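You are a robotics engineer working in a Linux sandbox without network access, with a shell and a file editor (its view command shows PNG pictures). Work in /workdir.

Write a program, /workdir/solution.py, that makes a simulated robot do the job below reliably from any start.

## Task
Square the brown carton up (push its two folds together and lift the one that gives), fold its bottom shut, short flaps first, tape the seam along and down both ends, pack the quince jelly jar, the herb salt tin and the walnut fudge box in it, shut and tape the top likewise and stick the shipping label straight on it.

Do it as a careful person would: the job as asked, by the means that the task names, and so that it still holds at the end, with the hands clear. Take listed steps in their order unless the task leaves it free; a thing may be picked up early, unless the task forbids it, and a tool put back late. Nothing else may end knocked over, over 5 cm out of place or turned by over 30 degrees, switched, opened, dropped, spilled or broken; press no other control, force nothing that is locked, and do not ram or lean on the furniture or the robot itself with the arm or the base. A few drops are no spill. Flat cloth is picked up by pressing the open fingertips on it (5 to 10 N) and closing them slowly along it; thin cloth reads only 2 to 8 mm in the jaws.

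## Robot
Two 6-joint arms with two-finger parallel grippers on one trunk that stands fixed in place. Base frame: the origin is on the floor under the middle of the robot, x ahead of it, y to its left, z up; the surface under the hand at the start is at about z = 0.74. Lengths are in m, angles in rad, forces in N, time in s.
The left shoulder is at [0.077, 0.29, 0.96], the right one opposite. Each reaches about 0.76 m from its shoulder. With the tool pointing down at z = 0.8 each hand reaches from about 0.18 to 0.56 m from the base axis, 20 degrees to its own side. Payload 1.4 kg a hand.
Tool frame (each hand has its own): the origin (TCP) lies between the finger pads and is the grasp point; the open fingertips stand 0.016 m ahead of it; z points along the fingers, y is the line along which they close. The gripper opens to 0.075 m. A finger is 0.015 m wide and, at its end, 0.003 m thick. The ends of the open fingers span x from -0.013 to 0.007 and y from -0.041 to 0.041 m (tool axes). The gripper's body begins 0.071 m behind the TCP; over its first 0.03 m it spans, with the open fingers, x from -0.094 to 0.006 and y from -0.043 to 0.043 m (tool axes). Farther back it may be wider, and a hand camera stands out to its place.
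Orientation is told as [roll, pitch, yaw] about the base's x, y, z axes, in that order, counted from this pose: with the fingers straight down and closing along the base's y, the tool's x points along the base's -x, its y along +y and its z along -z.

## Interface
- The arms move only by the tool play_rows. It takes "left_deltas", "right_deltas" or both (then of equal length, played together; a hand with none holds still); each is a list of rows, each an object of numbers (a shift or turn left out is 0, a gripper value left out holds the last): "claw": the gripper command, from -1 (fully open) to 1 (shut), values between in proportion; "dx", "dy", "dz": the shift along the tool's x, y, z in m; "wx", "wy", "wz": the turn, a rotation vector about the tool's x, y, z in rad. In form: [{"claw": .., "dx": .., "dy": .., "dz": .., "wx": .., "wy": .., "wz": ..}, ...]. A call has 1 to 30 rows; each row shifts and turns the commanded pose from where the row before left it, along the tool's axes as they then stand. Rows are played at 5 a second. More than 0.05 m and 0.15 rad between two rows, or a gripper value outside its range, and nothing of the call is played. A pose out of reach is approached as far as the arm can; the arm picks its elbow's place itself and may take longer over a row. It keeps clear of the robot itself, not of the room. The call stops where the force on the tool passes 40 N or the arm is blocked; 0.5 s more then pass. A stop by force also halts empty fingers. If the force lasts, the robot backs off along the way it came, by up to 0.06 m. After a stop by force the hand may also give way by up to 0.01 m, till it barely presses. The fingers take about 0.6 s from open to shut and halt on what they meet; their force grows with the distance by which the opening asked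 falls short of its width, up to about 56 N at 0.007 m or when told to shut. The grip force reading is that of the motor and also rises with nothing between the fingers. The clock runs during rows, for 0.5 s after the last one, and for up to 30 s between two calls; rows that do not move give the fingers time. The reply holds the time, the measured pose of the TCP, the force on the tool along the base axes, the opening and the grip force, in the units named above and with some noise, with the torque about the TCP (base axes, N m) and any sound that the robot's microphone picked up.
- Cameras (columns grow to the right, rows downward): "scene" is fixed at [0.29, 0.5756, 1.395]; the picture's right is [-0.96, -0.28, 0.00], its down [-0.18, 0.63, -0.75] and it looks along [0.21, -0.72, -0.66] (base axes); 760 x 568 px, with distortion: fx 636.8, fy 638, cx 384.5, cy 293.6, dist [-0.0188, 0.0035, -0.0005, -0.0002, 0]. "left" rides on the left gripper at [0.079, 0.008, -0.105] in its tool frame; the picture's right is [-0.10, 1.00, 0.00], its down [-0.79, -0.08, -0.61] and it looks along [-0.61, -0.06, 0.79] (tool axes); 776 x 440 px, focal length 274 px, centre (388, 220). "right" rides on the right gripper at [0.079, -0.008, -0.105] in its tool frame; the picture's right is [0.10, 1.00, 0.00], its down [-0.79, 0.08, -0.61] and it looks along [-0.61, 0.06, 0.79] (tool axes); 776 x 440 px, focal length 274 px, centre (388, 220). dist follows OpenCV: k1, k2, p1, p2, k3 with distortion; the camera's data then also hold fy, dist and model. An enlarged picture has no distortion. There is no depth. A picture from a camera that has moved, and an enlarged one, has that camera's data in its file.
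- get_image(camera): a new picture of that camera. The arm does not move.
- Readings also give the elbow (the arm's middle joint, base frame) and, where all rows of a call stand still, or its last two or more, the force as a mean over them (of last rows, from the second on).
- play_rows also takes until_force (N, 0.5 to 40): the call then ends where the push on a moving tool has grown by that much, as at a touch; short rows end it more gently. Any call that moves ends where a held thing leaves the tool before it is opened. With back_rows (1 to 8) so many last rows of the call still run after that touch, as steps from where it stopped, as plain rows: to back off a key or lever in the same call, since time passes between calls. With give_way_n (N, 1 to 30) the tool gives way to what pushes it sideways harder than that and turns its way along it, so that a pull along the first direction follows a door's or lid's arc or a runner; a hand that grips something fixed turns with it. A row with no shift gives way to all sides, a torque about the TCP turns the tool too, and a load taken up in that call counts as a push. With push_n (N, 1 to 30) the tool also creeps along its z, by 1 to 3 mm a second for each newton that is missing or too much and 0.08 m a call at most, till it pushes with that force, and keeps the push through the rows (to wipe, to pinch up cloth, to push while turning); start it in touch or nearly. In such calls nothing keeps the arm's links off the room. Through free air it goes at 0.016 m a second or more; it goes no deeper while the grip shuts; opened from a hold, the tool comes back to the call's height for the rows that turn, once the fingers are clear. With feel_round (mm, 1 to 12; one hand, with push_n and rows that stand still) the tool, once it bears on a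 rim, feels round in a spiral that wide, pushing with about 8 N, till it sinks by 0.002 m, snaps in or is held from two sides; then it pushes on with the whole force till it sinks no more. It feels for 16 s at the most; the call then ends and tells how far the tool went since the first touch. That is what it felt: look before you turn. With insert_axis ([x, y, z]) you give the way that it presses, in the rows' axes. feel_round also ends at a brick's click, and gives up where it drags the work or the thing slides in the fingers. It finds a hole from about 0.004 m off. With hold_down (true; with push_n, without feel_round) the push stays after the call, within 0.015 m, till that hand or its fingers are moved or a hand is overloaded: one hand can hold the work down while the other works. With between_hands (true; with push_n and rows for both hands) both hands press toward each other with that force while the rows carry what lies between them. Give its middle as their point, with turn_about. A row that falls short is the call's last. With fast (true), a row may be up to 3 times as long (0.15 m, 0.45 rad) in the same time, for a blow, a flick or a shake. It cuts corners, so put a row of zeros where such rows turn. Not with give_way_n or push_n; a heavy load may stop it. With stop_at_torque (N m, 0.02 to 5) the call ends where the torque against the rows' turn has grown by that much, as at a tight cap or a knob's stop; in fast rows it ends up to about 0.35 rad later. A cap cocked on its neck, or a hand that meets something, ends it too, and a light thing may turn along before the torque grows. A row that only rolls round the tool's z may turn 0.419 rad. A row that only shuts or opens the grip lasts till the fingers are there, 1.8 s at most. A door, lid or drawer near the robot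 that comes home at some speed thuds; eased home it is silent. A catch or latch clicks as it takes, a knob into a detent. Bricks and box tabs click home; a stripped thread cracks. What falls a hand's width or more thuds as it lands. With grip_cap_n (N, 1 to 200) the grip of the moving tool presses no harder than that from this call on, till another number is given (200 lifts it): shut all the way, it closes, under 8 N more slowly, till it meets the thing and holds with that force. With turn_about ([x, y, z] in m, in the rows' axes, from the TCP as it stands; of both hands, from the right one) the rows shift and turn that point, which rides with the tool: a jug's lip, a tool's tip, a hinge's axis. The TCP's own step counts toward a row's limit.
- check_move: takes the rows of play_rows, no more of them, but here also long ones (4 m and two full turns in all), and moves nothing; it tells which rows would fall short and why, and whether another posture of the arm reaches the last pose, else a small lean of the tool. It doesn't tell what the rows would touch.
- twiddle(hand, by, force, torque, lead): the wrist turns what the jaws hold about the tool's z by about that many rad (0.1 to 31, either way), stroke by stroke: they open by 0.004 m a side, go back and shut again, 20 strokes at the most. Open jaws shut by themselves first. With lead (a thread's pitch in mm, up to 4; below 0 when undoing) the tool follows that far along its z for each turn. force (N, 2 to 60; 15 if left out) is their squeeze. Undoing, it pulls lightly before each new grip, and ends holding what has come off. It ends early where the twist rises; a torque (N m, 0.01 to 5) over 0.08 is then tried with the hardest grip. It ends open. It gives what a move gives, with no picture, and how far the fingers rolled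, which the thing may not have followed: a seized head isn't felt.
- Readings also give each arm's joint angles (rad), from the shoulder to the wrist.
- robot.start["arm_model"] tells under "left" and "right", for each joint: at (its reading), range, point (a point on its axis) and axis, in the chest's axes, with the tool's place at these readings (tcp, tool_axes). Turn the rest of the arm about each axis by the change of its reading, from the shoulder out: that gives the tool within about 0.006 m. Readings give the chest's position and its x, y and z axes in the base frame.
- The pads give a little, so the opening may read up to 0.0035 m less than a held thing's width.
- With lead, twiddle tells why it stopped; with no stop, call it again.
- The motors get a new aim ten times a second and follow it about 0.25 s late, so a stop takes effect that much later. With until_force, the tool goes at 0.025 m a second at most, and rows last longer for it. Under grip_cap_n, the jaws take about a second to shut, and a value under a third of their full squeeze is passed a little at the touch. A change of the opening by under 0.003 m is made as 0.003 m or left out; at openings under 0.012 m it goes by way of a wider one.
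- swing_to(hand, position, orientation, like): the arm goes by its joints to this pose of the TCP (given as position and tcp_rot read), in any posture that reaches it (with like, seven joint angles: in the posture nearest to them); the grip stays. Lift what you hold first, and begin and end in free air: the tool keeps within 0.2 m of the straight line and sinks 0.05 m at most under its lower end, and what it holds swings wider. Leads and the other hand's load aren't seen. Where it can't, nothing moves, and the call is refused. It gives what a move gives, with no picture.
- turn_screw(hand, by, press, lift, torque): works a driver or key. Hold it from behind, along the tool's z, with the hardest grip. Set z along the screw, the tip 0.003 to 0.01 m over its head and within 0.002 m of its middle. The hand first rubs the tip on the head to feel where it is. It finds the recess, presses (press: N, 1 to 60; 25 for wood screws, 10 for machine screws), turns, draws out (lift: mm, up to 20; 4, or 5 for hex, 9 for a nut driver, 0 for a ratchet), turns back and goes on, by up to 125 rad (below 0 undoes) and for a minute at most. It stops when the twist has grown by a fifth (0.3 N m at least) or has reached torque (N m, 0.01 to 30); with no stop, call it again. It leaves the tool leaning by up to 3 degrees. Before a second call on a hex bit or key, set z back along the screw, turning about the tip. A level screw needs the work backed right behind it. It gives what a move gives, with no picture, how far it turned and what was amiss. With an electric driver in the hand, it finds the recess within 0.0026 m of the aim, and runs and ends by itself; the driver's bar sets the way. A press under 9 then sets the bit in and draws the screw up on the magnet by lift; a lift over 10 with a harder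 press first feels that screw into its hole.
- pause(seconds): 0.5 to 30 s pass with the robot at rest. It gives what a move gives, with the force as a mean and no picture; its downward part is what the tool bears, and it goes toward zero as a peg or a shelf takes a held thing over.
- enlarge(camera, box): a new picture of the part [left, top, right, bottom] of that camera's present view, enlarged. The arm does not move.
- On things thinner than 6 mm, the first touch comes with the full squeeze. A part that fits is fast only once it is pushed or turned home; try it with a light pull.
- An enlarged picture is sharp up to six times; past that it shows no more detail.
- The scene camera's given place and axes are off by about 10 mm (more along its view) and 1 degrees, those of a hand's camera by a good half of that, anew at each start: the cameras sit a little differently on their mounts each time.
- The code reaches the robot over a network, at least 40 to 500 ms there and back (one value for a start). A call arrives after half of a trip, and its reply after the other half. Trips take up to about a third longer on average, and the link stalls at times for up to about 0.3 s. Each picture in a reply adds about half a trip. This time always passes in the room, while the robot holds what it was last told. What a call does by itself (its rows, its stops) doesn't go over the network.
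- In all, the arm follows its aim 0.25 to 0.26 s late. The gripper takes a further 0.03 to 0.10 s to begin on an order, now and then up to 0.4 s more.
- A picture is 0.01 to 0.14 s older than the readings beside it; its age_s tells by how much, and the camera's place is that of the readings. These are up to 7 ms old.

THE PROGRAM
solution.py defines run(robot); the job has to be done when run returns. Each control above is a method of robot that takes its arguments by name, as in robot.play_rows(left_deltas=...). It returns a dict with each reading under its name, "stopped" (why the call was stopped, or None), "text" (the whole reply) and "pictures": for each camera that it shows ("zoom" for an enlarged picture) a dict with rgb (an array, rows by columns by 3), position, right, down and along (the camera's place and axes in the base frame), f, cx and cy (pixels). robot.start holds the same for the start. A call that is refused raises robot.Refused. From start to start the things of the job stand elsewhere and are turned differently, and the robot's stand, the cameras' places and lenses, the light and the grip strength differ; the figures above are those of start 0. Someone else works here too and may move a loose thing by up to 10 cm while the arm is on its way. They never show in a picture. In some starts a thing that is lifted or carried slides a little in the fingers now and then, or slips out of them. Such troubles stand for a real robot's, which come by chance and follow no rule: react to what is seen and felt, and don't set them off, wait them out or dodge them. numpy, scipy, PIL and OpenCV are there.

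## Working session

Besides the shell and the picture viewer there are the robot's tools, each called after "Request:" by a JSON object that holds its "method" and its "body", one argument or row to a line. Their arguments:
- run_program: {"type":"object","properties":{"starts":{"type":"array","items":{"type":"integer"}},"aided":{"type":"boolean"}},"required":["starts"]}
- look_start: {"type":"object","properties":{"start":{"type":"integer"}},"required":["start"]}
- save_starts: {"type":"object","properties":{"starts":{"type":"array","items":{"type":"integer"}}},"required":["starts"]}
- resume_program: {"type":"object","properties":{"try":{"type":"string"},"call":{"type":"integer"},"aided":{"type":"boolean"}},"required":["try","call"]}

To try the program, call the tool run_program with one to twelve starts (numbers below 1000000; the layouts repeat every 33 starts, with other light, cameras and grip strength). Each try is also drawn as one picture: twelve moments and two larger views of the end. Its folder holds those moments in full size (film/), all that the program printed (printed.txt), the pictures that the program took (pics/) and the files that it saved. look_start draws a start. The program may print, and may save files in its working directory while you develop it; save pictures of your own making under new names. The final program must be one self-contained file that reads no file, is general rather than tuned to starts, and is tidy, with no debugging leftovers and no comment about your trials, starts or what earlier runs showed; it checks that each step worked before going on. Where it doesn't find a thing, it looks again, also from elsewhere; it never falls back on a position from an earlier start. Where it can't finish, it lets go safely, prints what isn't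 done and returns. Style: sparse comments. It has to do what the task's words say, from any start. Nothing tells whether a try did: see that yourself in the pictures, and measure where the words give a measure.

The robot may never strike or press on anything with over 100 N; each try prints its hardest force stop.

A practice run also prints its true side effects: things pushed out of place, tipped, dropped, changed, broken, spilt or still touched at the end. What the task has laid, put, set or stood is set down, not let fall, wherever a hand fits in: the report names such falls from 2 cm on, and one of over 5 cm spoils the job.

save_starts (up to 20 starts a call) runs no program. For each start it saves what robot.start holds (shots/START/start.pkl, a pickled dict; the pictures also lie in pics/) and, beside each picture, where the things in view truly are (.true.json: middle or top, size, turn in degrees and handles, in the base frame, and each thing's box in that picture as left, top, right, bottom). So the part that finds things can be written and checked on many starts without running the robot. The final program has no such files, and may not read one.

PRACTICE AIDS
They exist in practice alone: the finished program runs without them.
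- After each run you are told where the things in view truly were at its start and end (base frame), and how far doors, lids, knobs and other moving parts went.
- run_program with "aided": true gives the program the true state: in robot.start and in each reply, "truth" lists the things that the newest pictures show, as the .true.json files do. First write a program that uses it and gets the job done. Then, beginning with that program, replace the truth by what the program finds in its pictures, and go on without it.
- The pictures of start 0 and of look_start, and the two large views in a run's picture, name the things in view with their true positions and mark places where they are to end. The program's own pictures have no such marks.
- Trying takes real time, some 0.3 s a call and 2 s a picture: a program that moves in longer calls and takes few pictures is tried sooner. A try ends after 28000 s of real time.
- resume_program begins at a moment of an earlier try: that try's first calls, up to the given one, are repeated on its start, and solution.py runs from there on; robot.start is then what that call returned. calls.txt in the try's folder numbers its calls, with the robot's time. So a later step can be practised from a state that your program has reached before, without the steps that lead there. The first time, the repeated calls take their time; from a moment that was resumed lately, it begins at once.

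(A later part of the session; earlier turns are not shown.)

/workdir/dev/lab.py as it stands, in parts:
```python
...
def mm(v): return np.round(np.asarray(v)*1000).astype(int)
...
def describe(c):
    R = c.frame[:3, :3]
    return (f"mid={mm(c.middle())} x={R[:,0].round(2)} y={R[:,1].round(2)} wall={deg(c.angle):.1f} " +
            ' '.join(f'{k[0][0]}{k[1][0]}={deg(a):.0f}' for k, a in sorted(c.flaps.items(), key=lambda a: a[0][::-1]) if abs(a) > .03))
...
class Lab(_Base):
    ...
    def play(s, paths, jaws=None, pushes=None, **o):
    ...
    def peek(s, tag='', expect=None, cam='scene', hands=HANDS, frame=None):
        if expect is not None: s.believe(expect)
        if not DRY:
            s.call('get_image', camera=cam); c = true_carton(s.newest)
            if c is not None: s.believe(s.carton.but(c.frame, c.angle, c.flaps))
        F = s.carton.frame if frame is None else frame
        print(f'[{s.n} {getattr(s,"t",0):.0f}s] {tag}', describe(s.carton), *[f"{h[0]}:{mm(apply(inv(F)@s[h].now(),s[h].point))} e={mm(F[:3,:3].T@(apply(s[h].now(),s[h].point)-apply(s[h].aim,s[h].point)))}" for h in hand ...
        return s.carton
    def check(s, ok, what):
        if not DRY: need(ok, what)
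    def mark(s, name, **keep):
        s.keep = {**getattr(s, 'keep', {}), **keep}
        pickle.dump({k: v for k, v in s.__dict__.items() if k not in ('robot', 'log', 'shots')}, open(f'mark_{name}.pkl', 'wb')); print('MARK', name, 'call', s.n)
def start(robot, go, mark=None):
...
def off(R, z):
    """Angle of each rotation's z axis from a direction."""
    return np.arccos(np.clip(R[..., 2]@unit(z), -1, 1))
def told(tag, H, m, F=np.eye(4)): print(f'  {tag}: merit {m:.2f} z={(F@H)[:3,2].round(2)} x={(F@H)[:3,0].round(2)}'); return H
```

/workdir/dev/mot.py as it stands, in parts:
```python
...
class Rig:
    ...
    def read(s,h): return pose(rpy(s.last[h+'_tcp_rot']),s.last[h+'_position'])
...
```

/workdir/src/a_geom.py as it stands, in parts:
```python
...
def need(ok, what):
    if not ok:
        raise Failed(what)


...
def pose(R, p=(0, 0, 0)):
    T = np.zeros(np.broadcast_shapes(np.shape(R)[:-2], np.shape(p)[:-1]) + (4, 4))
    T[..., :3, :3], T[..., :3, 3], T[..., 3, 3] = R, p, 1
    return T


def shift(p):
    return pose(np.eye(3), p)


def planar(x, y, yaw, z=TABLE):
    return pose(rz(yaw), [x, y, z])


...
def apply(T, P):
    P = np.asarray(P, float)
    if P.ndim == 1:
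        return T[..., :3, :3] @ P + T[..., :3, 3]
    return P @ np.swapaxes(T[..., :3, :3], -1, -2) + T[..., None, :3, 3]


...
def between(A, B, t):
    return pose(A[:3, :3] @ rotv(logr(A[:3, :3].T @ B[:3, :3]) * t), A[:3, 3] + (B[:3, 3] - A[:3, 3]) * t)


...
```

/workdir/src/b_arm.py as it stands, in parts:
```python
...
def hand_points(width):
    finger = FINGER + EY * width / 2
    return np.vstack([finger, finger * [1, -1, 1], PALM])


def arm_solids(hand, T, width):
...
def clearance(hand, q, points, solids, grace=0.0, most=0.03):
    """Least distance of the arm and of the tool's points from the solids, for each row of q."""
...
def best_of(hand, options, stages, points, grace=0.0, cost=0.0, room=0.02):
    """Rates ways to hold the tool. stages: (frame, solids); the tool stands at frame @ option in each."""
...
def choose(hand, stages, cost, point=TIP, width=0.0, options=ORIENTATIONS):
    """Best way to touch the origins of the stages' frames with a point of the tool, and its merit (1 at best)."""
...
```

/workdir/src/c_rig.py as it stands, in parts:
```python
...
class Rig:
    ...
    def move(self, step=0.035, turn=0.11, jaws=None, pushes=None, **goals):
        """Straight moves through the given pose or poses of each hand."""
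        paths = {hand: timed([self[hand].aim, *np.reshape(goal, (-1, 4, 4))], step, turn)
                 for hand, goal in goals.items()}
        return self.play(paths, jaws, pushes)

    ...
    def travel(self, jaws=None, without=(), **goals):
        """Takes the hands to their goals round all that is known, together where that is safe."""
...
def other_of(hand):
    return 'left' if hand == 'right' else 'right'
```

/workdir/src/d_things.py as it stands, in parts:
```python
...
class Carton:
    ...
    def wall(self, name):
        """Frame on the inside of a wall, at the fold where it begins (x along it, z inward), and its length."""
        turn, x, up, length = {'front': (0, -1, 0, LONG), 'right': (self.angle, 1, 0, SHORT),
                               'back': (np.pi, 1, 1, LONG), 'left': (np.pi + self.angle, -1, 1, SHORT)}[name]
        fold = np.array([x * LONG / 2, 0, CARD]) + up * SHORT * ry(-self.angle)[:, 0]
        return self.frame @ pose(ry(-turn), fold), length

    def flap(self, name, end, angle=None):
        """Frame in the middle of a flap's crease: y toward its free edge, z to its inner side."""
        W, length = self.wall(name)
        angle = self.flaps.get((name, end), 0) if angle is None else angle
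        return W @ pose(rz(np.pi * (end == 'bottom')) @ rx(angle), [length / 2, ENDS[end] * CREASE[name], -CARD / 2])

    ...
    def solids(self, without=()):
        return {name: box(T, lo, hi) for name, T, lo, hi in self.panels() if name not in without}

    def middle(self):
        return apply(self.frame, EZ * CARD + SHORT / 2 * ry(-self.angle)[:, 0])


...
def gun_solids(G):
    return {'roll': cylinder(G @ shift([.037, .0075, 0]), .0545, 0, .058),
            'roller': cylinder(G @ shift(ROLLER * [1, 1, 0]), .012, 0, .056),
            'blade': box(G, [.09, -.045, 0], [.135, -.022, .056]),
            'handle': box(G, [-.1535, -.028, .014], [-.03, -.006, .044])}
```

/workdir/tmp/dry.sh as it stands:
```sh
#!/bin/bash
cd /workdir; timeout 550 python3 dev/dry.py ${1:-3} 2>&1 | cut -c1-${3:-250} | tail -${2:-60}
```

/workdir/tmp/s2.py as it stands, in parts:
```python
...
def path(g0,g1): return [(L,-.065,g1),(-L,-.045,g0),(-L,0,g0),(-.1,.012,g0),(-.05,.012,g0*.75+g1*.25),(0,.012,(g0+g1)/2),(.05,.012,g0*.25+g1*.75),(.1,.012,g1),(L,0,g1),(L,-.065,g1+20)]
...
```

View /workdir/runs/037_start3/film.png

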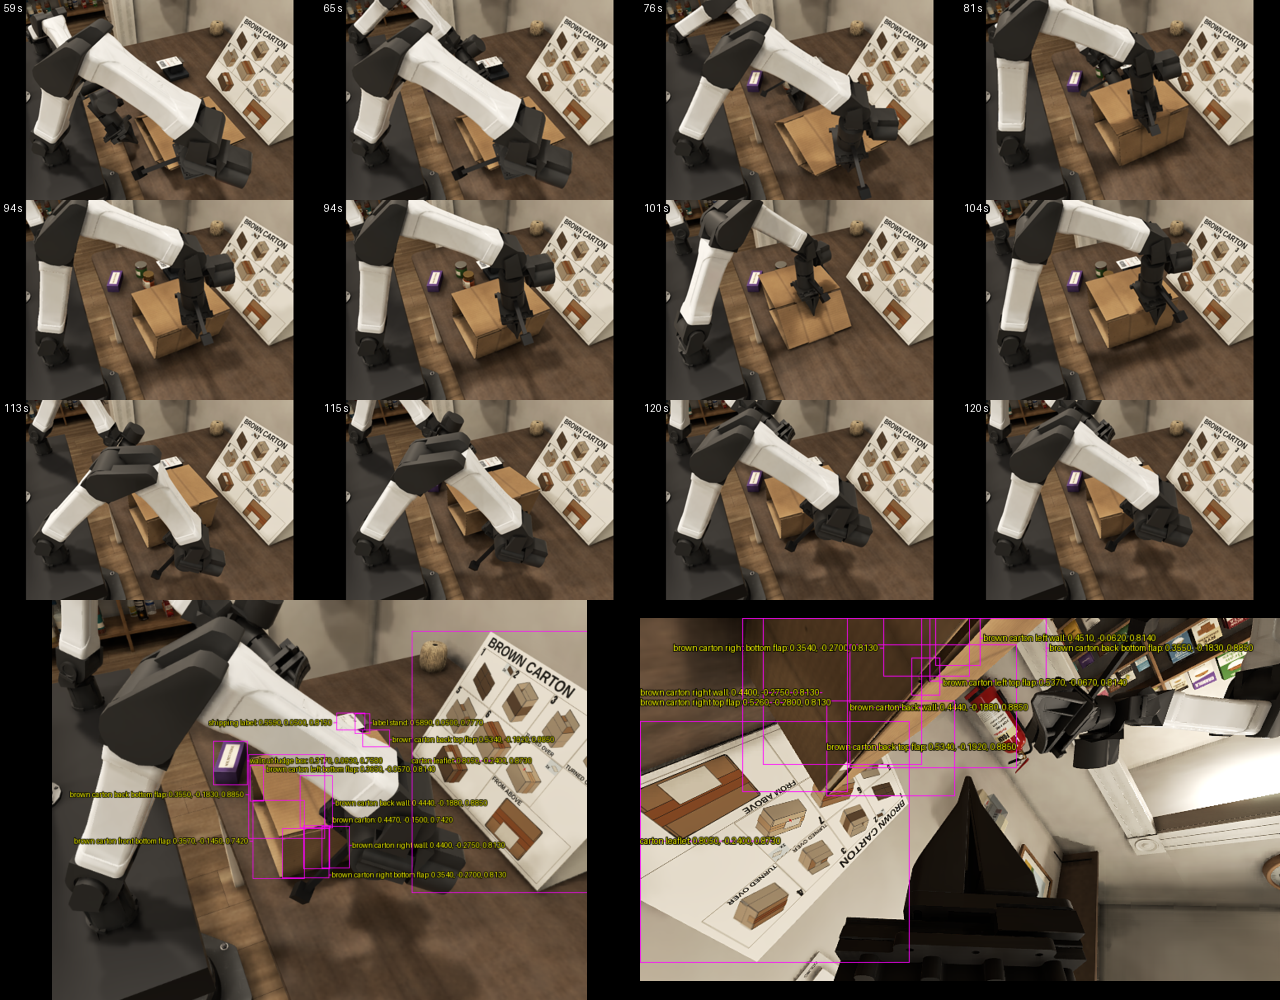

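```bash
cd /workdir; cp solution.py dev/old_037.py; cat > solution.py <<'E'
import sys; sys.path.insert(0,'/workdir/dev')
from lab import *
def run(robot): start(robot,go,'/workdir/runs/035_start3/mark_half.pkl')
REST=np.array([0,-.1,1.7,1.1,1.57,0])
def pinches(slants,places,depth):
    L=np.array([(a,u,s) for a in slants for u in places for s in (-1,1)]); a,u,s=L.T
    z=np.c_[np.sin(rad(a)),-np.cos(rad(a)),0*a]; y=s[:,None]*EZ; R=np.stack([np.cross(y,z),y,z],-1)
    return L,pose(R,np.c_[u,0*u+FLAP-depth,0*u]-R@TIP)
EDGE=np.array([0,.053+FLAP,0])
def tilted(E,t): return E@pose(rx(-t))@shift(-EDGE)
def stage(g,c,k,bend,out=0,hand=None):
    c=c.but(flaps={k:bend}); return c.flap(*k)@shift(EY*out),g.solids(hand,carton=c.solids(without=[k]))
def go(g):
    c=g.carton; k=('back','bottom'); E0=c.frame@shift(EDGE); th=c.angle
    D=np.array([.46,-.12]); yaw=rad(-45)
    def standing(th,yaw,up=0):
        s=c.but(tilted(planar(0,0,yaw),np.pi/2),th); d=s.wall('left')[0][:3,3]
        return s.but(shift([*(D-d[:2]),up])@s.frame)
    S=standing(th,yaw); E1=S.frame@shift(EDGE)@pose(rx(np.pi/2)); up=shift(EZ*.03)
    steps=[(tilted(E0,0),-40),(tilted(E0,rad(22)),-18),(up@tilted(between(E0,E1,.3),rad(50)),-18),(up@tilted(E1,rad(72)),-18),(tilted(E1,rad(72)),-18),(S.frame,0)]
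    shear=[standing(rad(t),yaw+th-rad(t),.006) for t in np.linspace(deg(th),141,12)]
    L,H=pinches(range(-32,33,8),(0,.02,.04,.06),.035); P=hand_points(.02)
    st=[stage(g,c.but(F),k,rad(b)) for F,b in steps]+[stage(g,s,k,0) for s in shear[::5]]
    i,m=best_of('right',H,st,P,0,abs(L[:,1]-.03)*2+abs(L[:,0])*.004,.012); print('right',L[i],m); HR=H[i]; need(m>.3,'pinch')
    def R(F,b,a=th): return c.but(F,a).flap(*k,rad(b))@HR
    F0=c.flap(*k); A=F0@shift(EY*FLAP)@pose(rx(rad(-40)))@shift([0,-FLAP,-.02])@HR
    g['right'].point=TIP
    g.travel(left=fk('left',REST),right=A@shift(-EZ*.05),jaws={'right':OPEN,'left':.05}); g.move(right=A,step=.015); g.peek('round',hands=['right'])
    g.move(right=R(*steps[0]),step=.012,jaws={'right':0}); g.peek('closed',hands=['right']); print(g['right'].width)
    g.move(right=R(*steps[1]),step=.025); g.peek('22',hands=['right'])
    g.move(right=[R(*s) for s in steps[2:4]],step=.03); g.peek('hang',hands=['right'])
    g.move(right=R(*steps[4]),step=.02); g.move(right=R(*steps[5]),step=.02); c2=g.peek('stand',S,hands=['right']); print('   want',describe(S)); g.mark('stand',HR=HR,D=D)
    g.check(c2.frame[2,1]<-.9,'stand')
    j=('left','bottom'); L,H=pinches(range(-48,49,8),(-.03,0,.03),.03); best=(-9,)
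    for b in (0,-15,-30,15):
        i,m=best_of('left',H,[stage(g,c2,j,rad(b),o,'left') for o in (0,.04)],P,0,abs(L[:,1])*2+abs(L[:,0])*.004,.012); print(b,L[i],m)
        if m-abs(b)*.01>best[0]: best=(m-abs(b)*.01,b,H[i])
    _,b,HL=best; A=c2.flap(*j,0)@shift(EY*FLAP)@pose(rx(rad(b)))@shift(-EY*FLAP)@HL
    g.travel(left=A@shift(-EZ*.05),jaws={'left':.06}); g.move(left=A,step=.02); g.move(left=c2.flap(*j,rad(b))@HL,jaws={'left':0}); g.peek('both'); print(g['left'].width)
    def both(ss): return dict(left=[s.flap(*j,rad(b))@HL for s in ss],right=[s.flap(*k,0)@HR for s in ss])
    g.move(**both(shear[:1]),step=.01); g.peek('up')
    g.move(**both(shear[1:6]),step=.03); g.peek('mid',shear[5]); g.move(**both(shear[6:]),step=.03); g.peek('over',shear[-1])
    g.move(**both(shear[:5:-1]+[standing(rad(88),yaw+th-rad(88),.006),standing(rad(88),yaw+th-rad(88))]),step=.03); g.peek('back')
    g.play({h:[g[h].aim]*3 for h in HANDS},{h:.05 for h in HANDS}); g.move(**{h:g[h].aim@shift(-EZ*.05) for h in HANDS}); g.peek('free'); g.mark('square')
E
bash tmp/dry.sh
```

```text
right [8.   0.02 1.  ] -0.17243808546800152
FAILED pinch
Traceback (most recent call last):
  File "/workdir/dev/dry.py", line 38, in <module>
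    d=Dummy(int(sys.argv[1])); runpy.run_path('/workdir/solution.py')['run'](d); print('dry ok',d.t)
                               ~~~~~~~~~~~~~~~~~~~~~~~~~~~~~~~~~~~~~~~~~~~~~^^^
  File "/workdir/solution.py", line 3, in run
    def run(robot): start(robot,go,'/workdir/runs/035_start3/mark_half.pkl')
                    ~~~~~^^^^^^^^^^^^^^^^^^^^^^^^^^^^^^^^^^^^^^^^^^^^^^^^^^^
  File "/workdir/dev/lab.py", line 84, in start
    try: go(g)
         ~~^^^
  File "/workdir/solution.py", line 24, in go
    i,m=best_of('right',H,st,P,0,abs(L[:,1]-.03)*2+abs(L[:,0])*.004,.012); print('right',L[i],m); HR=H[i]; need(m>.3,'pinch')
                                                                                                           ~~~~^^^^^^^^^^^^^^
  File "/workdir/src/a_geom.py", line 20, in need
    raise Failed(what)
lab.Failed: pinch
```

```bash
cd /workdir; cat >> dev/lab.py <<'E'
def why(hand, H, stages, P, grace=0.):
    for F, S in stages:
        q, m = ik(hand, F@H); d = {k: clearance(hand, q[None], P, {k: v}, grace)[0] for k, v in S.items()}; k = min(d, key=d.get)
        print(f'     p={mm((F@H)[:3,3])} z={(F@H)[:3,2].round(2)} q={q.round(2)} m={m:.2f} {k} {d[k]*1000:.0f}')
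E
sed -i "s/HR=H\[i\]; need/HR=H[i]; why('right',HR,st,P); need/" solution.py; bash tmp/dry.sh 3 60 | head -12
```

```text
right [8.   0.02 1.  ] -0.17243808546800152
     p=[ 363 -368  882] z=[ 0.76 -0.12 -0.64] q=[-0.02 -0.27  2.89 -0.35  1.67 -1.6 ] m=0.16 table 30
     p=[ 416 -367  941] z=[ 0.76 -0.12 -0.64] q=[-0.01 -0.24  2.57 -0.06  1.68 -1.59] m=0.47 table 30
     p=[ 500 -358 1026] z=[ 0.39 -0.04 -0.92] q=[-0.02  0.25  1.45  1.03  1.6  -1.82] m=0.24 table 30
     p=[ 503 -246 1028] z=[ 0.1  -0.1  -0.99] q=[ 0.25  0.57  0.92  1.57  1.69 -2.11] m=-0.05 table 30
     p=[ 503 -246  998] z=[ 0.1  -0.1  -0.99] q=[ 0.25  0.53  1.11  1.43  1.69 -2.11] m=-0.05 table 30
     p=[ 546 -203  973] z=[ 0.1  -0.1  -0.99] q=[ 0.32  0.82  0.72  1.53  1.7  -2.04] m=0.00 table 30
     p=[ 546 -203  979] z=[ 0.1  -0.1  -0.99] q=[ 0.32  0.84  0.67  1.57  1.7  -2.04] m=-0.03 table 30
     p=[ 464 -240  979] z=[ 0.   -0.14 -0.99] q=[ 0.31  0.63  1.02  1.52  1.7  -1.28] m=0.01 table 30
     p=[ 380 -209  979] z=[-0.09 -0.1  -0.99] q=[ 0.37  0.51  1.22  1.54  1.63 -0.46] m=-0.00 carton ('left', 'bottom') 21
FAILED pinch
Traceback (most recent call last):
```

```bash
cd /workdir; python3 - <<'E'
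s=open('solution.py').read()
s=s[:s.index('def go(g):')]+'''def standing(c,M,yaw,th,up=0):
    s=c.but(tilted(planar(0,0,yaw),np.pi/2),th); return s.but(shift([*(M-s.middle()[:2]),up])@s.frame)
def go(g):
    c=g.carton; k=('back','bottom'); j=('front','bottom'); E0=c.frame@shift(EDGE); th=c.angle
    M=np.array([.45,-.18]); up=shift(EZ*.03); L,H=pinches(range(-48,49,8),(-.06,-.03,0,.03,.06),.035); P=hand_points(.02); best=(-9,); B=rad(-18)
    for h,yaw in (('left',rad(-45)),('right',rad(135))):
        S=standing(c,M,yaw,th); E1=S.frame@shift(EDGE)@pose(rx(np.pi/2))
        steps=[(tilted(E0,0),rad(-40)),(tilted(E0,rad(22)),B),(up@tilted(between(E0,E1,.5),rad(50)),B),(up@tilted(E1,rad(72)),B),(tilted(E1,rad(72)),B),(S.frame,B)]
        shear=[standing(c,M,yaw,rad(t),.006) for t in np.linspace(deg(th),141,12)]
        st=[stage(g,c.but(F),k,b) for F,b in steps]+[stage(g,s,k,B) for s in (shear[5],shear[-1])]
        i,m=best_of(h,H,st,P,0,abs(L[:,1])*2+abs(L[:,0])*.002,.012); print(h,L[i],m); why(h,H[i],st,P)
        if m>best[0]: best=(m,h,yaw,S,steps,shear,H[i])
    m,h,yaw,S,steps,shear,HR=best; need(m>.3,'pinch'); o=other_of(h)
    def R(F,b): return {h:c.but(F).flap(*k,b)@HR}
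    A=c.flap(*k)@shift(EY*FLAP)@pose(rx(rad(-40)))@shift([0,-FLAP,.02])@HR
    g['right'].point=TIP
    g.travel(**{o:fk(o,REST),h:A@shift(-EZ*.05)},jaws={h:OPEN,o:.05}); g.move(**{h:A},step=.015); g.peek('round',hands=[h])
    g.move(**R(*steps[0]),step=.012,jaws={h:0}); g.peek('closed',hands=[h]); print(g[h].width)
    g.move(**R(*steps[1]),step=.025); g.peek('22',hands=[h])
    g.move(**{h:[R(*s)[h] for s in steps[2:4]]},step=.03); g.peek('hang',hands=[h])
    g.move(**R(*steps[4]),step=.02); g.move(**R(*steps[5]),step=.02); c2=g.peek('stand',S,hands=[h]); print('   want',describe(S)); g.mark('stand',HR=HR)
    g.check(c2.frame[2,1]<-.9,'stand')
    st=[stage(g,c2,j,B,d,o) for d in (.04,0)]+[stage(g,s,j,B) for s in (shear[5],shear[-1])]
    i,m=best_of(o,H,st,P,0,abs(L[:,1])*2+abs(L[:,0])*.002,.012); print(o,L[i],m); HL=H[i]; why(o,HL,st,P)
    A=c2.flap(*j,0)@shift(EY*FLAP)@pose(rx(B))@shift(-EY*FLAP)@HL
    g.travel(**{o:A@shift(-EZ*.05)},jaws={o:.06}); g.move(**{o:A},step=.02); g.move(**{o:c2.flap(*j,B)@HL},jaws={o:0}); g.peek('both'); print(g[o].width)
    def both(ss): return {o:[s.flap(*j,B)@HL for s in ss],h:[s.flap(*k,B)@HR for s in ss]}
    g.move(**both(shear[:1]),step=.01); g.peek('up')
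    g.move(**both(shear[1:6]),step=.02); g.peek('mid',shear[5]); g.move(**both(shear[6:]),step=.02); g.peek('over',shear[-1])
    g.move(**both(shear[:5:-1]+[standing(c,M,yaw,rad(88),u) for u in (.006,0)]),step=.02); g.peek('back',standing(c,M,yaw,rad(88)))
    g.play({h:[g[h].aim]*3 for h in HANDS},{h:.05 for h in HANDS}); g.move(**{h:g[h].aim@shift(-EZ*.05) for h in HANDS}); g.peek('free'); g.mark('square')
'''
open('solution.py','w').write(s)
E
bash tmp/dry.sh
```

```text
left [0. 0. 1.] -1.0
     p=[ 362 -350  882] z=[ 0.76  0.02 -0.64] q=[1.29 1.4  0.24 1.21 2.4  2.76] m=-0.85 carton ('left', 'bottom') 14
     p=[ 415 -349  942] z=[ 0.76  0.02 -0.64] q=[1.21 1.31 0.24 1.22 2.38 2.65] m=-1.06 carton ('left', 'bottom') 0
     p=[ 468 -327 1027] z=[ 0.34  0.15 -0.93] q=[1.07 1.16 0.24 1.71 1.95 3.04] m=-2.19 carton ('left', 'bottom') 8
     p=[ 479 -220 1028] z=[-0.  0. -1.] q=[ 0.9   1.1   0.24  1.8   1.57 -3.03] m=-1.62 carton ('left', 'bottom') 14
     p=[ 479 -220  998] z=[-0.  0. -1.] q=[ 0.9   1.14  0.24  1.76  1.57 -3.03] m=-1.49 carton ('left', 'bottom') 9
     p=[ 534 -165  971] z=[-0.22 -0.22 -0.95] q=[0.69 1.19 0.24 1.74 1.26 3.04] m=-1.35 carton left 0
     p=[ 514 -115  977] z=[-0.22 -0.22 -0.95] q=[0.65 1.15 0.24 1.79 1.26 3.  ] m=-0.96 carton ('left', 'bottom') 0
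     p=[453 -93 977] z=[-0.22 -0.22 -0.95] q=[0.68 1.11 0.24 1.83 1.26 3.04] m=-0.98 carton ('left', 'bottom') 9
right [-32.    -0.06   1.  ] 0.5316545495231366
     p=[ 362 -299  882] z=[ 0.64  0.55 -0.55] q=[-0.29 -0.26  2.81 -0.1   0.79 -1.85] m=0.20 table 30
     p=[ 415 -298  941] z=[ 0.64  0.55 -0.55] q=[-0.22 -0.22  2.51  0.11  0.83 -1.78] m=0.28 table 30
     p=[ 487 -182 1026] z=[ 0.61 -0.08 -0.79] q=[ 0.41  0.29  1.41  0.85  1.9  -0.2 ] m=0.69 table 30
     p=[ 457 -176 1027] z=[ 0.37 -0.37 -0.85] q=[0.42 0.45 1.09 1.38 2.09 1.14] m=0.16 table 30
     p=[ 457 -176  997] z=[ 0.37 -0.37 -0.85] q=[0.42 0.43 1.25 1.24 2.09 1.14] m=0.29 table 30
     p=[ 403 -231  971] z=[ 0.56 -0.19 -0.81] q=[ 0.25 -0.11  2.05  0.65  1.9   1.03] m=0.89 table 30
     p=[ 423 -281  977] z=[ 0.56 -0.19 -0.81] q=[ 0.07 -0.08  2.    0.62  1.8   0.87] m=0.92 table 30
     p=[ 483 -303  977] z=[ 0.56 -0.19 -0.81] q=[-0.01  0.14  1.78  0.61  1.76  0.81] m=0.92 carton ('left', 'bottom') 27
FAILED the right hand cannot reach
Traceback (most recent call last):
  File "/workdir/dev/dry.py", line 38, in <module>
    d=Dummy(int(sys.argv[1])); runpy.run_path('/workdir/solution.py')['run'](d); print('dry ok',d.t)
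                               ~~~~~~~~~~~~~~~~~~~~~~~~~~~~~~~~~~~~~~~~~~~~~^^^
  File "/workdir/solution.py", line 3, in run
    def run(robot): start(robot,go,'/workdir/runs/035_start3/mark_half.pkl')
                    ~~~~~^^^^^^^^^^^^^^^^^^^^^^^^^^^^^^^^^^^^^^^^^^^^^^^^^^^
  File "/workdir/dev/lab.py", line 84, in start
    try: go(g)
         ~~^^^
  File "/workdir/solution.py", line 29, in go
    g.travel(**{o:fk(o,REST),h:A@shift(-EZ*.05)},jaws={h:OPEN,o:.05}); g.move(**{h:A},step=.015); g.peek('round',hands=[h])
    ~~~~~~~~^^^^^^^^^^^^^^^^^^^^^^^^^^^^^^^^^^^^^^^^^^^^^^^^^^^^^^^^^
  File "/workdir/src/c_rig.py", line 149, in travel
    paths = {hand: self.path_to(hand, goal, jaws.get(hand, self[hand].jaws), self.solids(None, without))
                   ~~~~~~~~~~~~^^^^^^^^^^^^^^^^^^^^^^^^^^^^^^^^^^^^^^^^^^^^^^^^^^^^^^^^^^^^^^^^^^^^^^^^^
  File "/workdir/src/c_rig.py", line 138, in path_to
    need(margin > 0, f'the {hand} hand cannot reach')
    ~~~~^^^^^^^^^^^^^^^^^^^^^^^^^^^^^^^^^^^^^^^^^^^^^
  File "/workdir/src/a_geom.py", line 20, in need
    raise Failed(what)
lab.Failed: the right hand cannot reach
```

```bash
cd /workdir; python3 - <<'E'
s=open('solution.py').read()
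s=s.replace("for h,yaw in (('left',rad(-45)),('right',rad(135))):","for h,yaw,b0 in (('right',rad(135),rad(-40)),('right',rad(135),rad(-50))):")
s=s.replace("steps=[(tilted(E0,0),rad(-40)),(tilted(E0,rad(22)),B)","steps=[(tilted(E0,0),b0),(tilted(E0,B-b0),B)")
s=s.replace("st=[stage(g,c.but(F),k,b) for F,b in steps]+","A=c.flap(*k)@shift(EY*FLAP)@pose(rx(b0))@shift([0,-FLAP,-.022]); st=[(shift(EZ*.015-c.frame[:3,1]*.035)@A,g.solids(carton=c.solids([k])))]+[stage(g,c.but(F),k,b) for F,b in steps]+")
s=s.replace("best=(m,h,yaw,S,steps,shear,H[i])","best=(m,h,yaw,S,steps,shear,H[i],A@H[i])").replace("m,h,yaw,S,steps,shear,HR=best","m,h,yaw,S,steps,shear,HR,A=best")
s=s.replace("    A=c.flap(*k)@shift(EY*FLAP)@pose(rx(rad(-40)))@shift([0,-FLAP,.02])@HR\n","")
s=s.replace("h:A@shift(-EZ*.05)},jaws={h:OPEN","h:shift(EZ*.015-c.frame[:3,1]*.035)@A},jaws={h:OPEN").replace("print(h,L[i],m); why(h,H[i],st,P)","print(h,L[i],m)")
open('solution.py','w').write(s)
E
bash tmp/dry.sh
```

```text
right [-32.    -0.06   1.  ] 0.3591050657353797
right [-32.    -0.06   1.  ] 0.4133141315869038
[46 12s] round mid=[ 455 -299  794] x=[ 0.02 -1.   -0.  ] y=[ 1.    0.02 -0.  ] wall=44.5  r:[ 46 -82  94] e=[2 6 0]
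  CLOSE 47 {'r:(back, bottom)': 0}
[47 13s] closed mid=[ 455 -299  794] x=[ 0.02 -1.   -0.  ] y=[ 1.    0.02 -0.  ] wall=44.5  r:[ 45 -74 145] e=[2 4 8]
0.0
[48 16s] 22 mid=[ 455 -299  794] x=[ 0.02 -1.   -0.  ] y=[ 1.    0.02 -0.  ] wall=44.5  r:[ 44   8 212] e=[ 0  2 -4]
[49 21s] hang mid=[ 455 -299  794] x=[ 0.02 -1.   -0.  ] y=[ 1.    0.02 -0.  ] wall=44.5  r:[-68   9 268] e=[ 0  1 -4]
[51 25s] stand mid=[ 450 -180  866] x=[-0.71  0.71  0.  ] y=[-0. -0. -1.] wall=44.5  r:[ 44 -91 120] e=[ 1 -2  1]
   want mid=[ 450 -180  866] x=[-0.71  0.71  0.  ] y=[-0. -0. -1.] wall=44.5 
MARK stand call 51
left [48.   -0.06 -1.  ] 0.34952282234221554
     p=[ 494 -110 1006] z=[ 0.38 -0.67 -0.64] q=[0.66 0.77 0.88 0.66 1.27 0.15] m=0.26 table 30
     p=[ 486 -119  968] z=[ 0.38 -0.67 -0.64] q=[0.69 0.74 1.08 0.48 1.29 0.17] m=0.44 carton ('right', 'bottom') 8
     p=[466 -68 974] z=[ 0.38 -0.67 -0.64] q=[0.63 0.53 1.39 0.39 1.25 0.13] m=0.83 carton ('right', 'bottom') 6
     p=[405 -46 974] z=[ 0.38 -0.67 -0.64] q=[0.67 0.29 1.73 0.28 1.28 0.16] m=1.24 carton ('right', 'bottom') 4
  CLOSE 54 {'l:(front, bottom)': 0}
[54 31s] both mid=[ 450 -180  866] x=[-0.71  0.71  0.  ] y=[-0. -0. -1.] wall=44.5  l:[ 59 -84 -12] e=[-1  5 -2] r:[ 44 -91 120] e=[ 1 -2  1]
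0.0
  CLOSE 55 {'l:(front, bottom)': 2}
[55 32s] up mid=[ 450 -180  866] x=[-0.71  0.71  0.  ] y=[-0. -0. -1.] wall=44.5  l:[ 60 -89 -12] e=[ 0  6 -2] r:[  43 -106  118] e=[  0 -11  -1]
[56 34s] mid mid=[ 450 -180  872] x=[-0.71  0.71  0.  ] y=[-0. -0. -1.] wall=88.4  l:[ 62 -95 -11] e=[ 2 -6 -1] r:[-60 -90 157] e=[-5 -1 -5]
  CLOSE 57 {'l:(front, bottom)': 0, 'l:(right, bottom)': 0, 'r:(back, bottom)': 0, 'r:(left, bottom)': 0}
[57 36s] over mid=[ 450 -180  872] x=[-0.71  0.71  0.  ] y=[-0. -0. -1.] wall=141.0  l:[ 61 -94  -9] e=[ 1 -4  1] r:[-173  -86  107] e=[-1  3 -1]
[58 38s] back mid=[ 450 -180  866] x=[-0.71  0.71  0.  ] y=[-0. -0. -1.] wall=88.0  l:[ 62 -75  -9] e=[ 2 15  1] r:[-54 -89 163] e=[1 1 1]
  CLOSE 59 {'l:(front, bottom)': 0, 'r:(back, bottom)': 0}
  CLOSE 60 {'l:(front, bottom)': 0, 'r:(back, bottom)': 0}
[60 41s] free mid=[ 450 -180  866] x=[-0.71  0.71  0.  ] y=[-0. -0. -1.] wall=88.0  l:[ 104 -123  -20] e=[ 7 -2  0] r:[ -29 -141  175] e=[  0 -11   0]
MARK square call 60
dry ok 41.099999999999994
```

Request:
{"method": "resume_program", "body": {
  "try": "035_start3",
  "call": 43,
  "aided": true
}}

```text
start 3: the program ran to its end; ended at 106 s after 28 calls; force stops 0; side effects: none; picture: runs/038_start3/film.png
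truly, at the start (base frame, m): brown carton middle [0.445, -0.167, 0.742], turned -90.0 degrees; quince jelly jar middle [0.446, 0.01, 0.777], turned -90.0 degrees; brown carton inside top [0.398, -0.167, 0.816], turned -90.0 degrees; herb salt tin middle [0.446, 0.11, 0.77], turned -90.0 degrees; walnut fudge box middle [0.317, 0.093, 0.758], turned 64.0 degrees; shipping label middle [0.559, 0.05, 0.815], turned -90.0 degrees; brown carton left bottom flap middle [0.359, -0.135, 0.748], turned to 0.0 degrees (shut 90.0, open 0.0); brown carton front bottom flap middle [0.355, -0.167, 0.742], turned to 0.0 degrees (shut 90.0, open 0.0); brown carton left wall middle [0.445, -0.135, 0.748], turned to 2.0 degrees (shut 90.0, open 0.0); brown carton back bottom flap middle [0.355, -0.312, 0.751], turned to 0.0 degrees (shut 90.0, open 0.0); brown carton right bottom flap middle [0.359, -0.345, 0.744], turned to -0.0 degrees (shut 90.0, open 0.0); brown carton back wall middle [0.445, -0.312, 0.751], turned to 178.0 degrees (shut 90.0, open 0.0); brown carton left top flap middle [0.532, -0.135, 0.748], turned to 0.0 degrees (shut 90.0, open 0.0); brown carton front top flap middle [0.536, -0.167, 0.742], turned to 0.0 degrees (shut 90.0, open 0.0); brown carton right wall middle [0.445, -0.345, 0.744], turned to 2.0 degrees (shut 90.0, open 0.0); label stand middle [0.589, 0.05, 0.777], turned -90.0 degrees
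truly, at the end (base frame, m): brown carton middle [0.503, -0.135, 0.866], turned 137.0 degrees; brown carton inside top [0.452, -0.189, 0.914], turned 137.0 degrees; walnut fudge box middle [0.317, 0.093, 0.758], turned 64.0 degrees; brown carton back bottom flap middle [0.384, -0.232, 0.956], turned to -7.2 degrees (shut 90.0, open 0.0); brown carton right bottom flap middle [0.367, -0.109, 0.953], turned to 0.1 degrees (shut 90.0, open 0.0); brown carton front bottom flap middle [0.505, -0.133, 0.956], turned to -4.8 degrees (shut 90.0, open 0.0); brown carton left bottom flap middle [0.523, -0.254, 0.953], turned to 0.0 degrees (shut 90.0, open 0.0); brown carton back wall middle [0.387, -0.228, 0.866], turned to 98.6 degrees (shut 90.0, open 0.0); brown carton right wall middle [0.367, -0.109, 0.866], turned to 81.4 degrees (shut 90.0, open 0.0); brown carton left wall middle [0.523, -0.254, 0.866], turned to 81.4 degrees (shut 90.0, open 0.0); brown carton back top flap middle [0.387, -0.228, 0.776], turned to 0.0 degrees (shut 90.0, open 0.0); brown carton right top flap middle [0.367, -0.109, 0.78], turned to 0.9 degrees (shut 90.0, open 0.0); brown carton front top flap middle [0.502, -0.135, 0.776], turned to 1.1 degrees (shut 90.0, open 0.0); brown carton left top flap middle [0.524, -0.255, 0.78], turned to -1.4 degrees (shut 90.0, open 0.0); carton leaflet middle [0.805, -0.24, 0.873], turned -90.0 degrees
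truly, parts that move: brown carton left bottom flap turns from 90 (shut) to 0 (open) degrees: 0 at the start, 0 to 0 on the way, 0 at the end; brown carton front bottom flap turns from 90 (shut) to 0 (open) degrees: 0 at the start, -16.2 to 0.1 on the way, -4.8 at the end; brown carton left wall turns from 90 (shut) to 0 (open) degrees: 2 at the start, 2 to 126.5 on the way, 81.4 at the end; brown carton back bottom flap turns from 90 (shut) to 0 (open) degrees: 0 at the start, -19.6 to 0 on the way, -7.2 at the end; brown carton right bottom flap turns from 90 (shut) to 0 (open) degrees: -0 at the start, -0 to 1.4 on the way, 0.1 at the end; brown carton back wall turns from 90 (shut) to 0 (open) degrees: 178 at the start, 53.5 to 178 on the way, 98.6 at the end; brown carton left top flap turns from 90 (shut) to 0 (open) degrees: 0 at the start, -2.2 to 0 on the way, -1.4 at the end; brown carton front top flap turns from 90 (shut) to 0 (open) degrees: 0 at the start, 0 to 2.4 on the way, 1.1 at the end
right [-32.    -0.06   1.  ] 0.3591050657353797
right [-32.    -0.06   1.  ] 0.4133141315869038
[47 72s] round mid=[ 456 -299  794] x=[ 0.02 -1.   -0.  ] y=[ 1.    0.02 -0.  ] wall=44.5  r:[ 43 -90  90] e=[ 0 -3 -4]
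[49 74s] closed mid=[ 453 -286  815] x=[ 0. -1.  0.] y=[ 0.86  0.   -0.51] wall=10.5 bb=-15 lt=-2 r:[ 81 -93  43] e=[ 2  3 12]
0.0029
[51 76s] 22 mid=[ 499 -292  853] x=[ 0.01 -1.   -0.  ] y=[ 0.75  0.01 -0.66] wall=32.9 bb=-9 ft=2 r:[ 59 -94  91] e=[ 0  1 -4]
[53 82s] hang mid=[ 477 -140  903] x=[-0.72  0.7   0.01] y=[-0.11 -0.11 -0.99] wall=43.7 bb=-8 ft=2 r:[ 38 -98 110] e=[2 4 1]
[56 86s] stand mid=[ 444 -172  871] x=[-0.72  0.7   0.  ] y=[ 0.06  0.07 -1.  ] wall=43.2 bb=-12 r:[ 40 -96 113] e=[ 4 -5  2]
   want mid=[ 450 -180  866] x=[-0.71  0.71  0.  ] y=[-0. -0. -1.] wall=44.5 
MARK stand call 56
left [48.   -0.06 -1.  ] 0.34952282234221554
     p=[ 478 -113 1018] z=[ 0.43 -0.62 -0.66] q=[0.72 0.71 0.91 0.68 1.39 0.13] m=0.29 table 30
     p=[ 472 -119  979] z=[ 0.43 -0.62 -0.66] q=[0.74 0.68 1.11 0.5  1.4  0.14] m=0.48 carton ('right', 'bottom') 8
     p=[466 -68 974] z=[ 0.38 -0.67 -0.64] q=[0.63 0.53 1.39 0.39 1.25 0.13] m=0.83 carton ('right', 'bottom') 6
     p=[405 -46 974] z=[ 0.38 -0.67 -0.64] q=[0.67 0.29 1.73 0.28 1.28 0.16] m=1.24 carton ('right', 'bottom') 4
[60 93s] both mid=[ 445 -175  870] x=[-0.72  0.7   0.  ] y=[ 0.04  0.04 -1.  ] wall=41.1 bb=-15 fb=-14 l:[ 64 -90 -11] e=[-1  4  0] r:[ 43 -96 111] e=[ 3 -6  0]
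0.0026
[62 95s] up mid=[ 445 -181  869] x=[-0.7   0.72  0.01] y=[-0.02 -0.01 -1.  ] wall=41.3 bb=-20 fb=-15 l:[ 64 -90 -12] e=[3 4 4] r:[ 44 -95 114] e=[ 1 -4  1]
[64 97s] mid mid=[ 449 -180  867] x=[-0.72  0.7   0.  ] y=[ 0.  0. -1.] wall=81.6 bb=-18 fb=-16 l:[ 64 -90 -12] e=[-3  5  0] r:[-44 -95 160] e=[ 2  1 -1]
[66 99s] over mid=[ 452 -174  867] x=[-0.74  0.67  0.  ] y=[-0.  0. -1.] wall=126.5 bb=-17 fb=-15 l:[ 64 -90  -8] e=[ -3   5 -11] r:[-153  -95  133] e=[7 1 0]
[68 102s] back mid=[ 448 -179  867] x=[-0.71  0.7  -0.  ] y=[ 0. -0. -1.] wall=85.6 bb=-18 fb=-16 l:[ 64 -88 -11] e=[4 1 0] r:[-53 -95 161] e=[ 0 -5  0]
[71 106s] free mid=[ 445 -182  866] x=[-0.73  0.68 -0.  ] y=[ 0. -0. -1.] wall=81.4 bb=-7 fb=-5 l:[  97 -119  -28] e=[-2  3  1] r:[ -20 -129  171] e=[-1  1  0]
MARK square call 71
```

```bash
cd /workdir; cp solution.py dev/old_038.py
cat > solution.py <<'E'
import sys; sys.path.insert(0,'/workdir/dev')
from lab import *
def run(robot): start(robot,go,'/workdir/runs/038_start3/mark_square.pkl')
REST=np.array([0,-.1,1.7,1.1,1.57,0])
def folder(g,keys,angles,r=.055,u=0):
    c=g.carton; H={}
    def spot(h,a,out=0): return shift(apply(c.flap(*keys[h],rad(a)),[u,r,-CARD/2-out]))
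    def state(a): return c.but(flaps={k:rad(a) for k in keys.values()})
    for h in keys:
        st=[(spot(h,angles[0],.015),g.solids(carton=state(angles[0]).solids()))]+[(spot(h,a),g.solids(carton=state(a).solids())) for a in angles]
        n=c.flap(*keys[h],rad(55))[:3,2]
        H[h]=told(h,*choose(h,st,lambda R:.5*off(R,n)))
    return (lambda aa,out=0:{h:[spot(h,a,out)@H[h] for a in aa] for h in keys}),state
def go(g):
    g.things['gun']=gun_solids(g.keep['G1'])
    keys={'left':('right','bottom'),'right':('left','bottom')}
    P,state=folder(g,keys,(0,45,90,130))
    g.travel(**{h:p[0] for h,p in P([0],.015).items()},jaws={h:0 for h in HANDS}); a0=0
    for top in (95,120,145):
        g.move(**P(np.linspace(a0,top,10)),step=.015); g.peek(f'at {top}',state(top))
        a0=top-75; g.move(**P(np.linspace(top,a0,8)),step=.02); g.peek('released',state(top-50))
    g.move(**{h:shift(EZ*.04)@g[h].aim for h in HANDS}); g.mark('short')
    c=g.carton; keys={'left':('front','bottom'),'right':('back','bottom')}
    P,state=folder(g,keys,(-5,45,90),.05)
    g.travel(**{h:p[0] for h,p in P([-5],.015).items()}); a0=-5
    for top in (95,110):
        g.move(**P(np.linspace(a0,top,10)),step=.015); g.peek(f'at {top}',state(top))
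        a0=10; g.move(**P(np.linspace(top,a0,8)),step=.02); g.peek('released',state(45))
    g.mark('long')
E
bash tmp/dry.sh
```

```text
  left: merit 0.59 z=[ 0.34 -0.39 -0.86] x=[-0.53  0.67 -0.52]
  right: merit 0.72 z=[ 0.29 -0.16 -0.94] x=[-0.63  0.71 -0.32]
  CLOSE 72 {'l:(front, bottom)': 3, 'r:(left, bottom)': 3}
  CLOSE 73 {'l:(right, bottom)': 0, 'r:(left, bottom)': 0, 'arms': 0}
[73 5s] at 95 mid=[ 445 -182  866] x=[-0.73  0.68 -0.  ] y=[ 0. -0. -1.] wall=81.4 bb=-7 fb=-5 lb=95 rb=95 l:[ 63 -52  81] e=[-1 -6 -2] r:[-41 -43  68] e=[1 3 1]
  CLOSE 74 {'arms': 0}
[74 7s] released mid=[ 445 -182  866] x=[-0.73  0.68 -0.  ] y=[ 0. -0. -1.] wall=81.4 bb=-7 fb=-5 lb=45 rb=45 l:[ 101 -107   79] e=[ 1 -5  1] r:[-79 -97  73] e=[0 4 0]
  CLOSE 75 {'l:(right, bottom)': 0, 'r:(left, bottom)': 0, 'arms': 0}
[75 9s] at 120 mid=[ 445 -182  866] x=[-0.73  0.68 -0.  ] y=[ 0. -0. -1.] wall=81.4 bb=-7 fb=-5 lb=120 rb=120 l:[ 69 -29  81] e=[-1 -6 -1] r:[-46 -11  72] e=[ 1 12  3]
  CLOSE 76 {'arms': 0}
[76 11s] released mid=[ 445 -182  866] x=[-0.73  0.68 -0.  ] y=[ 0. -0. -1.] wall=81.4 bb=-7 fb=-5 lb=70 rb=70 l:[ 86 -93  79] e=[ 6 -4 -2] r:[-59 -85  70] e=[0 4 0]
  CLOSE 77 {'l:right': 1, 'l:(right, bottom)': 0, 'r:(left, bottom)': 0, 'arms': 0}
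[77 14s] at 145 mid=[ 445 -182  866] x=[-0.73  0.68 -0.  ] y=[ 0. -0. -1.] wall=81.4 bb=-7 fb=-5 lb=145 rb=145 l:[ 85 -11  80] e=[ 0 -6  0] r:[-63   4  71] e=[0 9 1]
  CLOSE 78 {'arms': 0}
[78 16s] released mid=[ 445 -182  866] x=[-0.73  0.68 -0.  ] y=[ 0. -0. -1.] wall=81.4 bb=-7 fb=-5 lb=95 rb=95 l:[ 66 -84  81] e=[ -1 -15  -2] r:[-47 -66  69] e=[-2  4  1]
  CLOSE 79 {'arms': 0}
FAILED the left hand cannot reach
Traceback (most recent call last):
  File "/workdir/dev/dry.py", line 38, in <module>
    d=Dummy(int(sys.argv[1])); runpy.run_path('/workdir/solution.py')['run'](d); print('dry ok',d.t)
                               ~~~~~~~~~~~~~~~~~~~~~~~~~~~~~~~~~~~~~~~~~~~~~^^^
  File "/workdir/solution.py", line 3, in run
    def run(robot): start(robot,go,'/workdir/runs/038_start3/mark_square.pkl')
                    ~~~~~^^^^^^^^^^^^^^^^^^^^^^^^^^^^^^^^^^^^^^^^^^^^^^^^^^^^^
  File "/workdir/dev/lab.py", line 84, in start
    try: go(g)
         ~~^^^
  File "/workdir/solution.py", line 22, in go
    g.move(**{h:shift(EZ*.04)@g[h].aim for h in HANDS}); g.mark('short')
    ~~~~~~^^^^^^^^^^^^^^^^^^^^^^^^^^^^^^^^^^^^^^^^^^^^^
  File "/workdir/src/c_rig.py", line 127, in move
    return self.play(paths, jaws, pushes)
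           ~~~~~~~~~^^^^^^^^^^^^^^^^^^^^^
  File "/workdir/dev/lab.py", line 60, in play
    return _Base.play(s, paths, jaws, pushes, **o)
           ~~~~~~~~~~^^^^^^^^^^^^^^^^^^^^^^^^^^^^^
  File "/workdir/src/c_rig.py", line 102, in play
    need(ik(hand, np.array(path))[1].min() > -0.02, f'the {hand} hand cannot reach')
    ~~~~^^^^^^^^^^^^^^^^^^^^^^^^^^^^^^^^^^^^^^^^^^^^^^^^^^^^^^^^^^^^^^^^^^^^^^^^^^^^
  File "/workdir/src/a_geom.py", line 20, in need
    raise Failed(what)
lab.Failed: the left hand cannot reach
```

```bash
cd /workdir; python3 - <<'E'
s=open('solution.py').read()
a=s.index('def folder'); b=s.index('def go(g)')
s=s[:a]+'''def choose_both(stages,costs,width=0.):
    H={}; m={}
    for h in ('left','right','left','right'):
        o=other_of(h)
        st=[(F,{**S,**(arm_solids(o,G@H[o],width) if o in H else {})}) for (F,S),(G,_) in zip(stages[h],stages[o])]
        H[h],m[h]=choose(h,st,costs[h],width=width)
    for h in HANDS: told(h,H[h],m[h])
    return H
def folder(g,keys,angles,r=.055,u=0):
    c=g.carton; st={}; costs={}
    def spot(h,a,out=0): return shift(apply(c.flap(*keys[h],rad(a)),[u,r,-CARD/2-out]))
    def state(a): return c.but(flaps={k:rad(a) for k in keys.values()})
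    for h in keys:
        st[h]=[(spot(h,angles[0],.022),g.solids(carton=state(angles[0]).solids()))]+[(spot(h,a),g.solids(carton=state(a).solids())) for a in angles[1:]]
        costs[h]=lambda R,n=c.flap(*keys[h],rad(55))[:3,2]:.5*off(R,n)
    H=choose_both(st,costs)
    return (lambda aa,out=0:{h:[spot(h,a,out)@H[h] for a in aa] for h in keys}),state
'''+s[b:]
s=s.replace(",.015).items()",",.022).items()").replace("(0,45,90,130))","(0,35,90,130))").replace("g.move(**{h:shift(EZ*.04)@g[h].aim for h in HANDS}); ","g.move(**P([10])); ")
open('solution.py','w').write(s)
E
bash tmp/dry.sh 3 60 150
```

```text
  left: merit 0.59 z=[ 0.34 -0.39 -0.86] x=[-0.53  0.67 -0.52]
  right: merit 0.28 z=[ 0.26  0.28 -0.92] x=[-0.73 -0.56 -0.38]
  CLOSE 72 {'l:(front, bottom)': 2}
  CLOSE 73 {'l:(right, bottom)': 0, 'r:(left, bottom)': 0, 'arms': 0}
[73 6s] at 95 mid=[ 445 -182  866] x=[-0.73  0.68 -0.  ] y=[ 0. -0. -1.] wall=81.4 bb=-7 fb=-5 lb=95 rb=95 l:[ 63 -52  82] e=[-1 -6 -2] r:[-40 -43  68
  CLOSE 74 {'arms': 0}
[74 8s] released mid=[ 445 -182  866] x=[-0.73  0.68 -0.  ] y=[ 0. -0. -1.] wall=81.4 bb=-7 fb=-5 lb=45 rb=45 l:[ 101 -107   79] e=[ 1 -5  1] r:[-80 -
  CLOSE 75 {'l:(right, bottom)': 0, 'r:(left, bottom)': 0, 'arms': 0}
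[75 11s] at 120 mid=[ 445 -182  866] x=[-0.73  0.68 -0.  ] y=[ 0. -0. -1.] wall=81.4 bb=-7 fb=-5 lb=120 rb=120 l:[ 69 -29  81] e=[ 0 -6 -1] r:[-46 -11
  CLOSE 76 {'arms': 0}
[76 13s] released mid=[ 445 -182  866] x=[-0.73  0.68 -0.  ] y=[ 0. -0. -1.] wall=81.4 bb=-7 fb=-5 lb=70 rb=70 l:[ 86 -93  79] e=[ 6 -3 -1] r:[-60 -85
  CLOSE 77 {'l:right': 1, 'l:(right, bottom)': 0, 'r:(back, bottom)': 2, 'r:(left, bottom)': 0, 'arms': 0}
[77 15s] at 145 mid=[ 445 -182  866] x=[-0.73  0.68 -0.  ] y=[ 0. -0. -1.] wall=81.4 bb=-7 fb=-5 lb=145 rb=145 l:[ 85 -11  80] e=[ 0 -6  0] r:[-68  -2
  CLOSE 78 {'arms': 0}
[78 17s] released mid=[ 445 -182  866] x=[-0.73  0.68 -0.  ] y=[ 0. -0. -1.] wall=81.4 bb=-7 fb=-5 lb=95 rb=95 l:[ 66 -84  81] e=[ -1 -15  -1] r:[-48 
MARK short call 79
  left: merit 0.87 z=[ 0.23 -0.78 -0.58] x=[-0.15  0.56 -0.82]
  right: merit 0.88 z=[ 0.39  0.43 -0.81] x=[-0.86  0.49 -0.16]
  CLOSE 81 {'l:(front, bottom)': 0, 'r:(back, bottom)': 0, 'arms': 0}
[81 25s] at 95 mid=[ 445 -182  866] x=[-0.73  0.68 -0.  ] y=[ 0. -0. -1.] wall=81.4 bb=95 fb=95 lb=95 rb=95 l:[  2 -34  53] e=[ 2 16  2] r:[ 24 -39 10
  CLOSE 82 {'arms': 0}
[82 27s] released mid=[ 445 -182  866] x=[-0.73  0.68 -0.  ] y=[ 0. -0. -1.] wall=81.4 bb=45 fb=45 lb=95 rb=95 l:[  0 -96   7] e=[ 0  6 -2] r:[  27 -1
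  CLOSE 83 {'l:(front, bottom)': 0, 'r:(back, bottom)': 0, 'arms': 0}
[83 29s] at 110 mid=[ 445 -182  866] x=[-0.73  0.68 -0.  ] y=[ 0. -0. -1.] wall=81.4 bb=110 fb=110 lb=95 rb=95 l:[  3 -22  47] e=[ 3 16 -2] r:[ 23 -27
  CLOSE 84 {'arms': 0}
[84 31s] released mid=[ 445 -182  866] x=[-0.73  0.68 -0.  ] y=[ 0. -0. -1.] wall=81.4 bb=45 fb=45 lb=95 rb=95 l:[  0 -96   7] e=[ 0  6 -2] r:[  27 -1
MARK long call 84
dry ok 31.300000000000004
```

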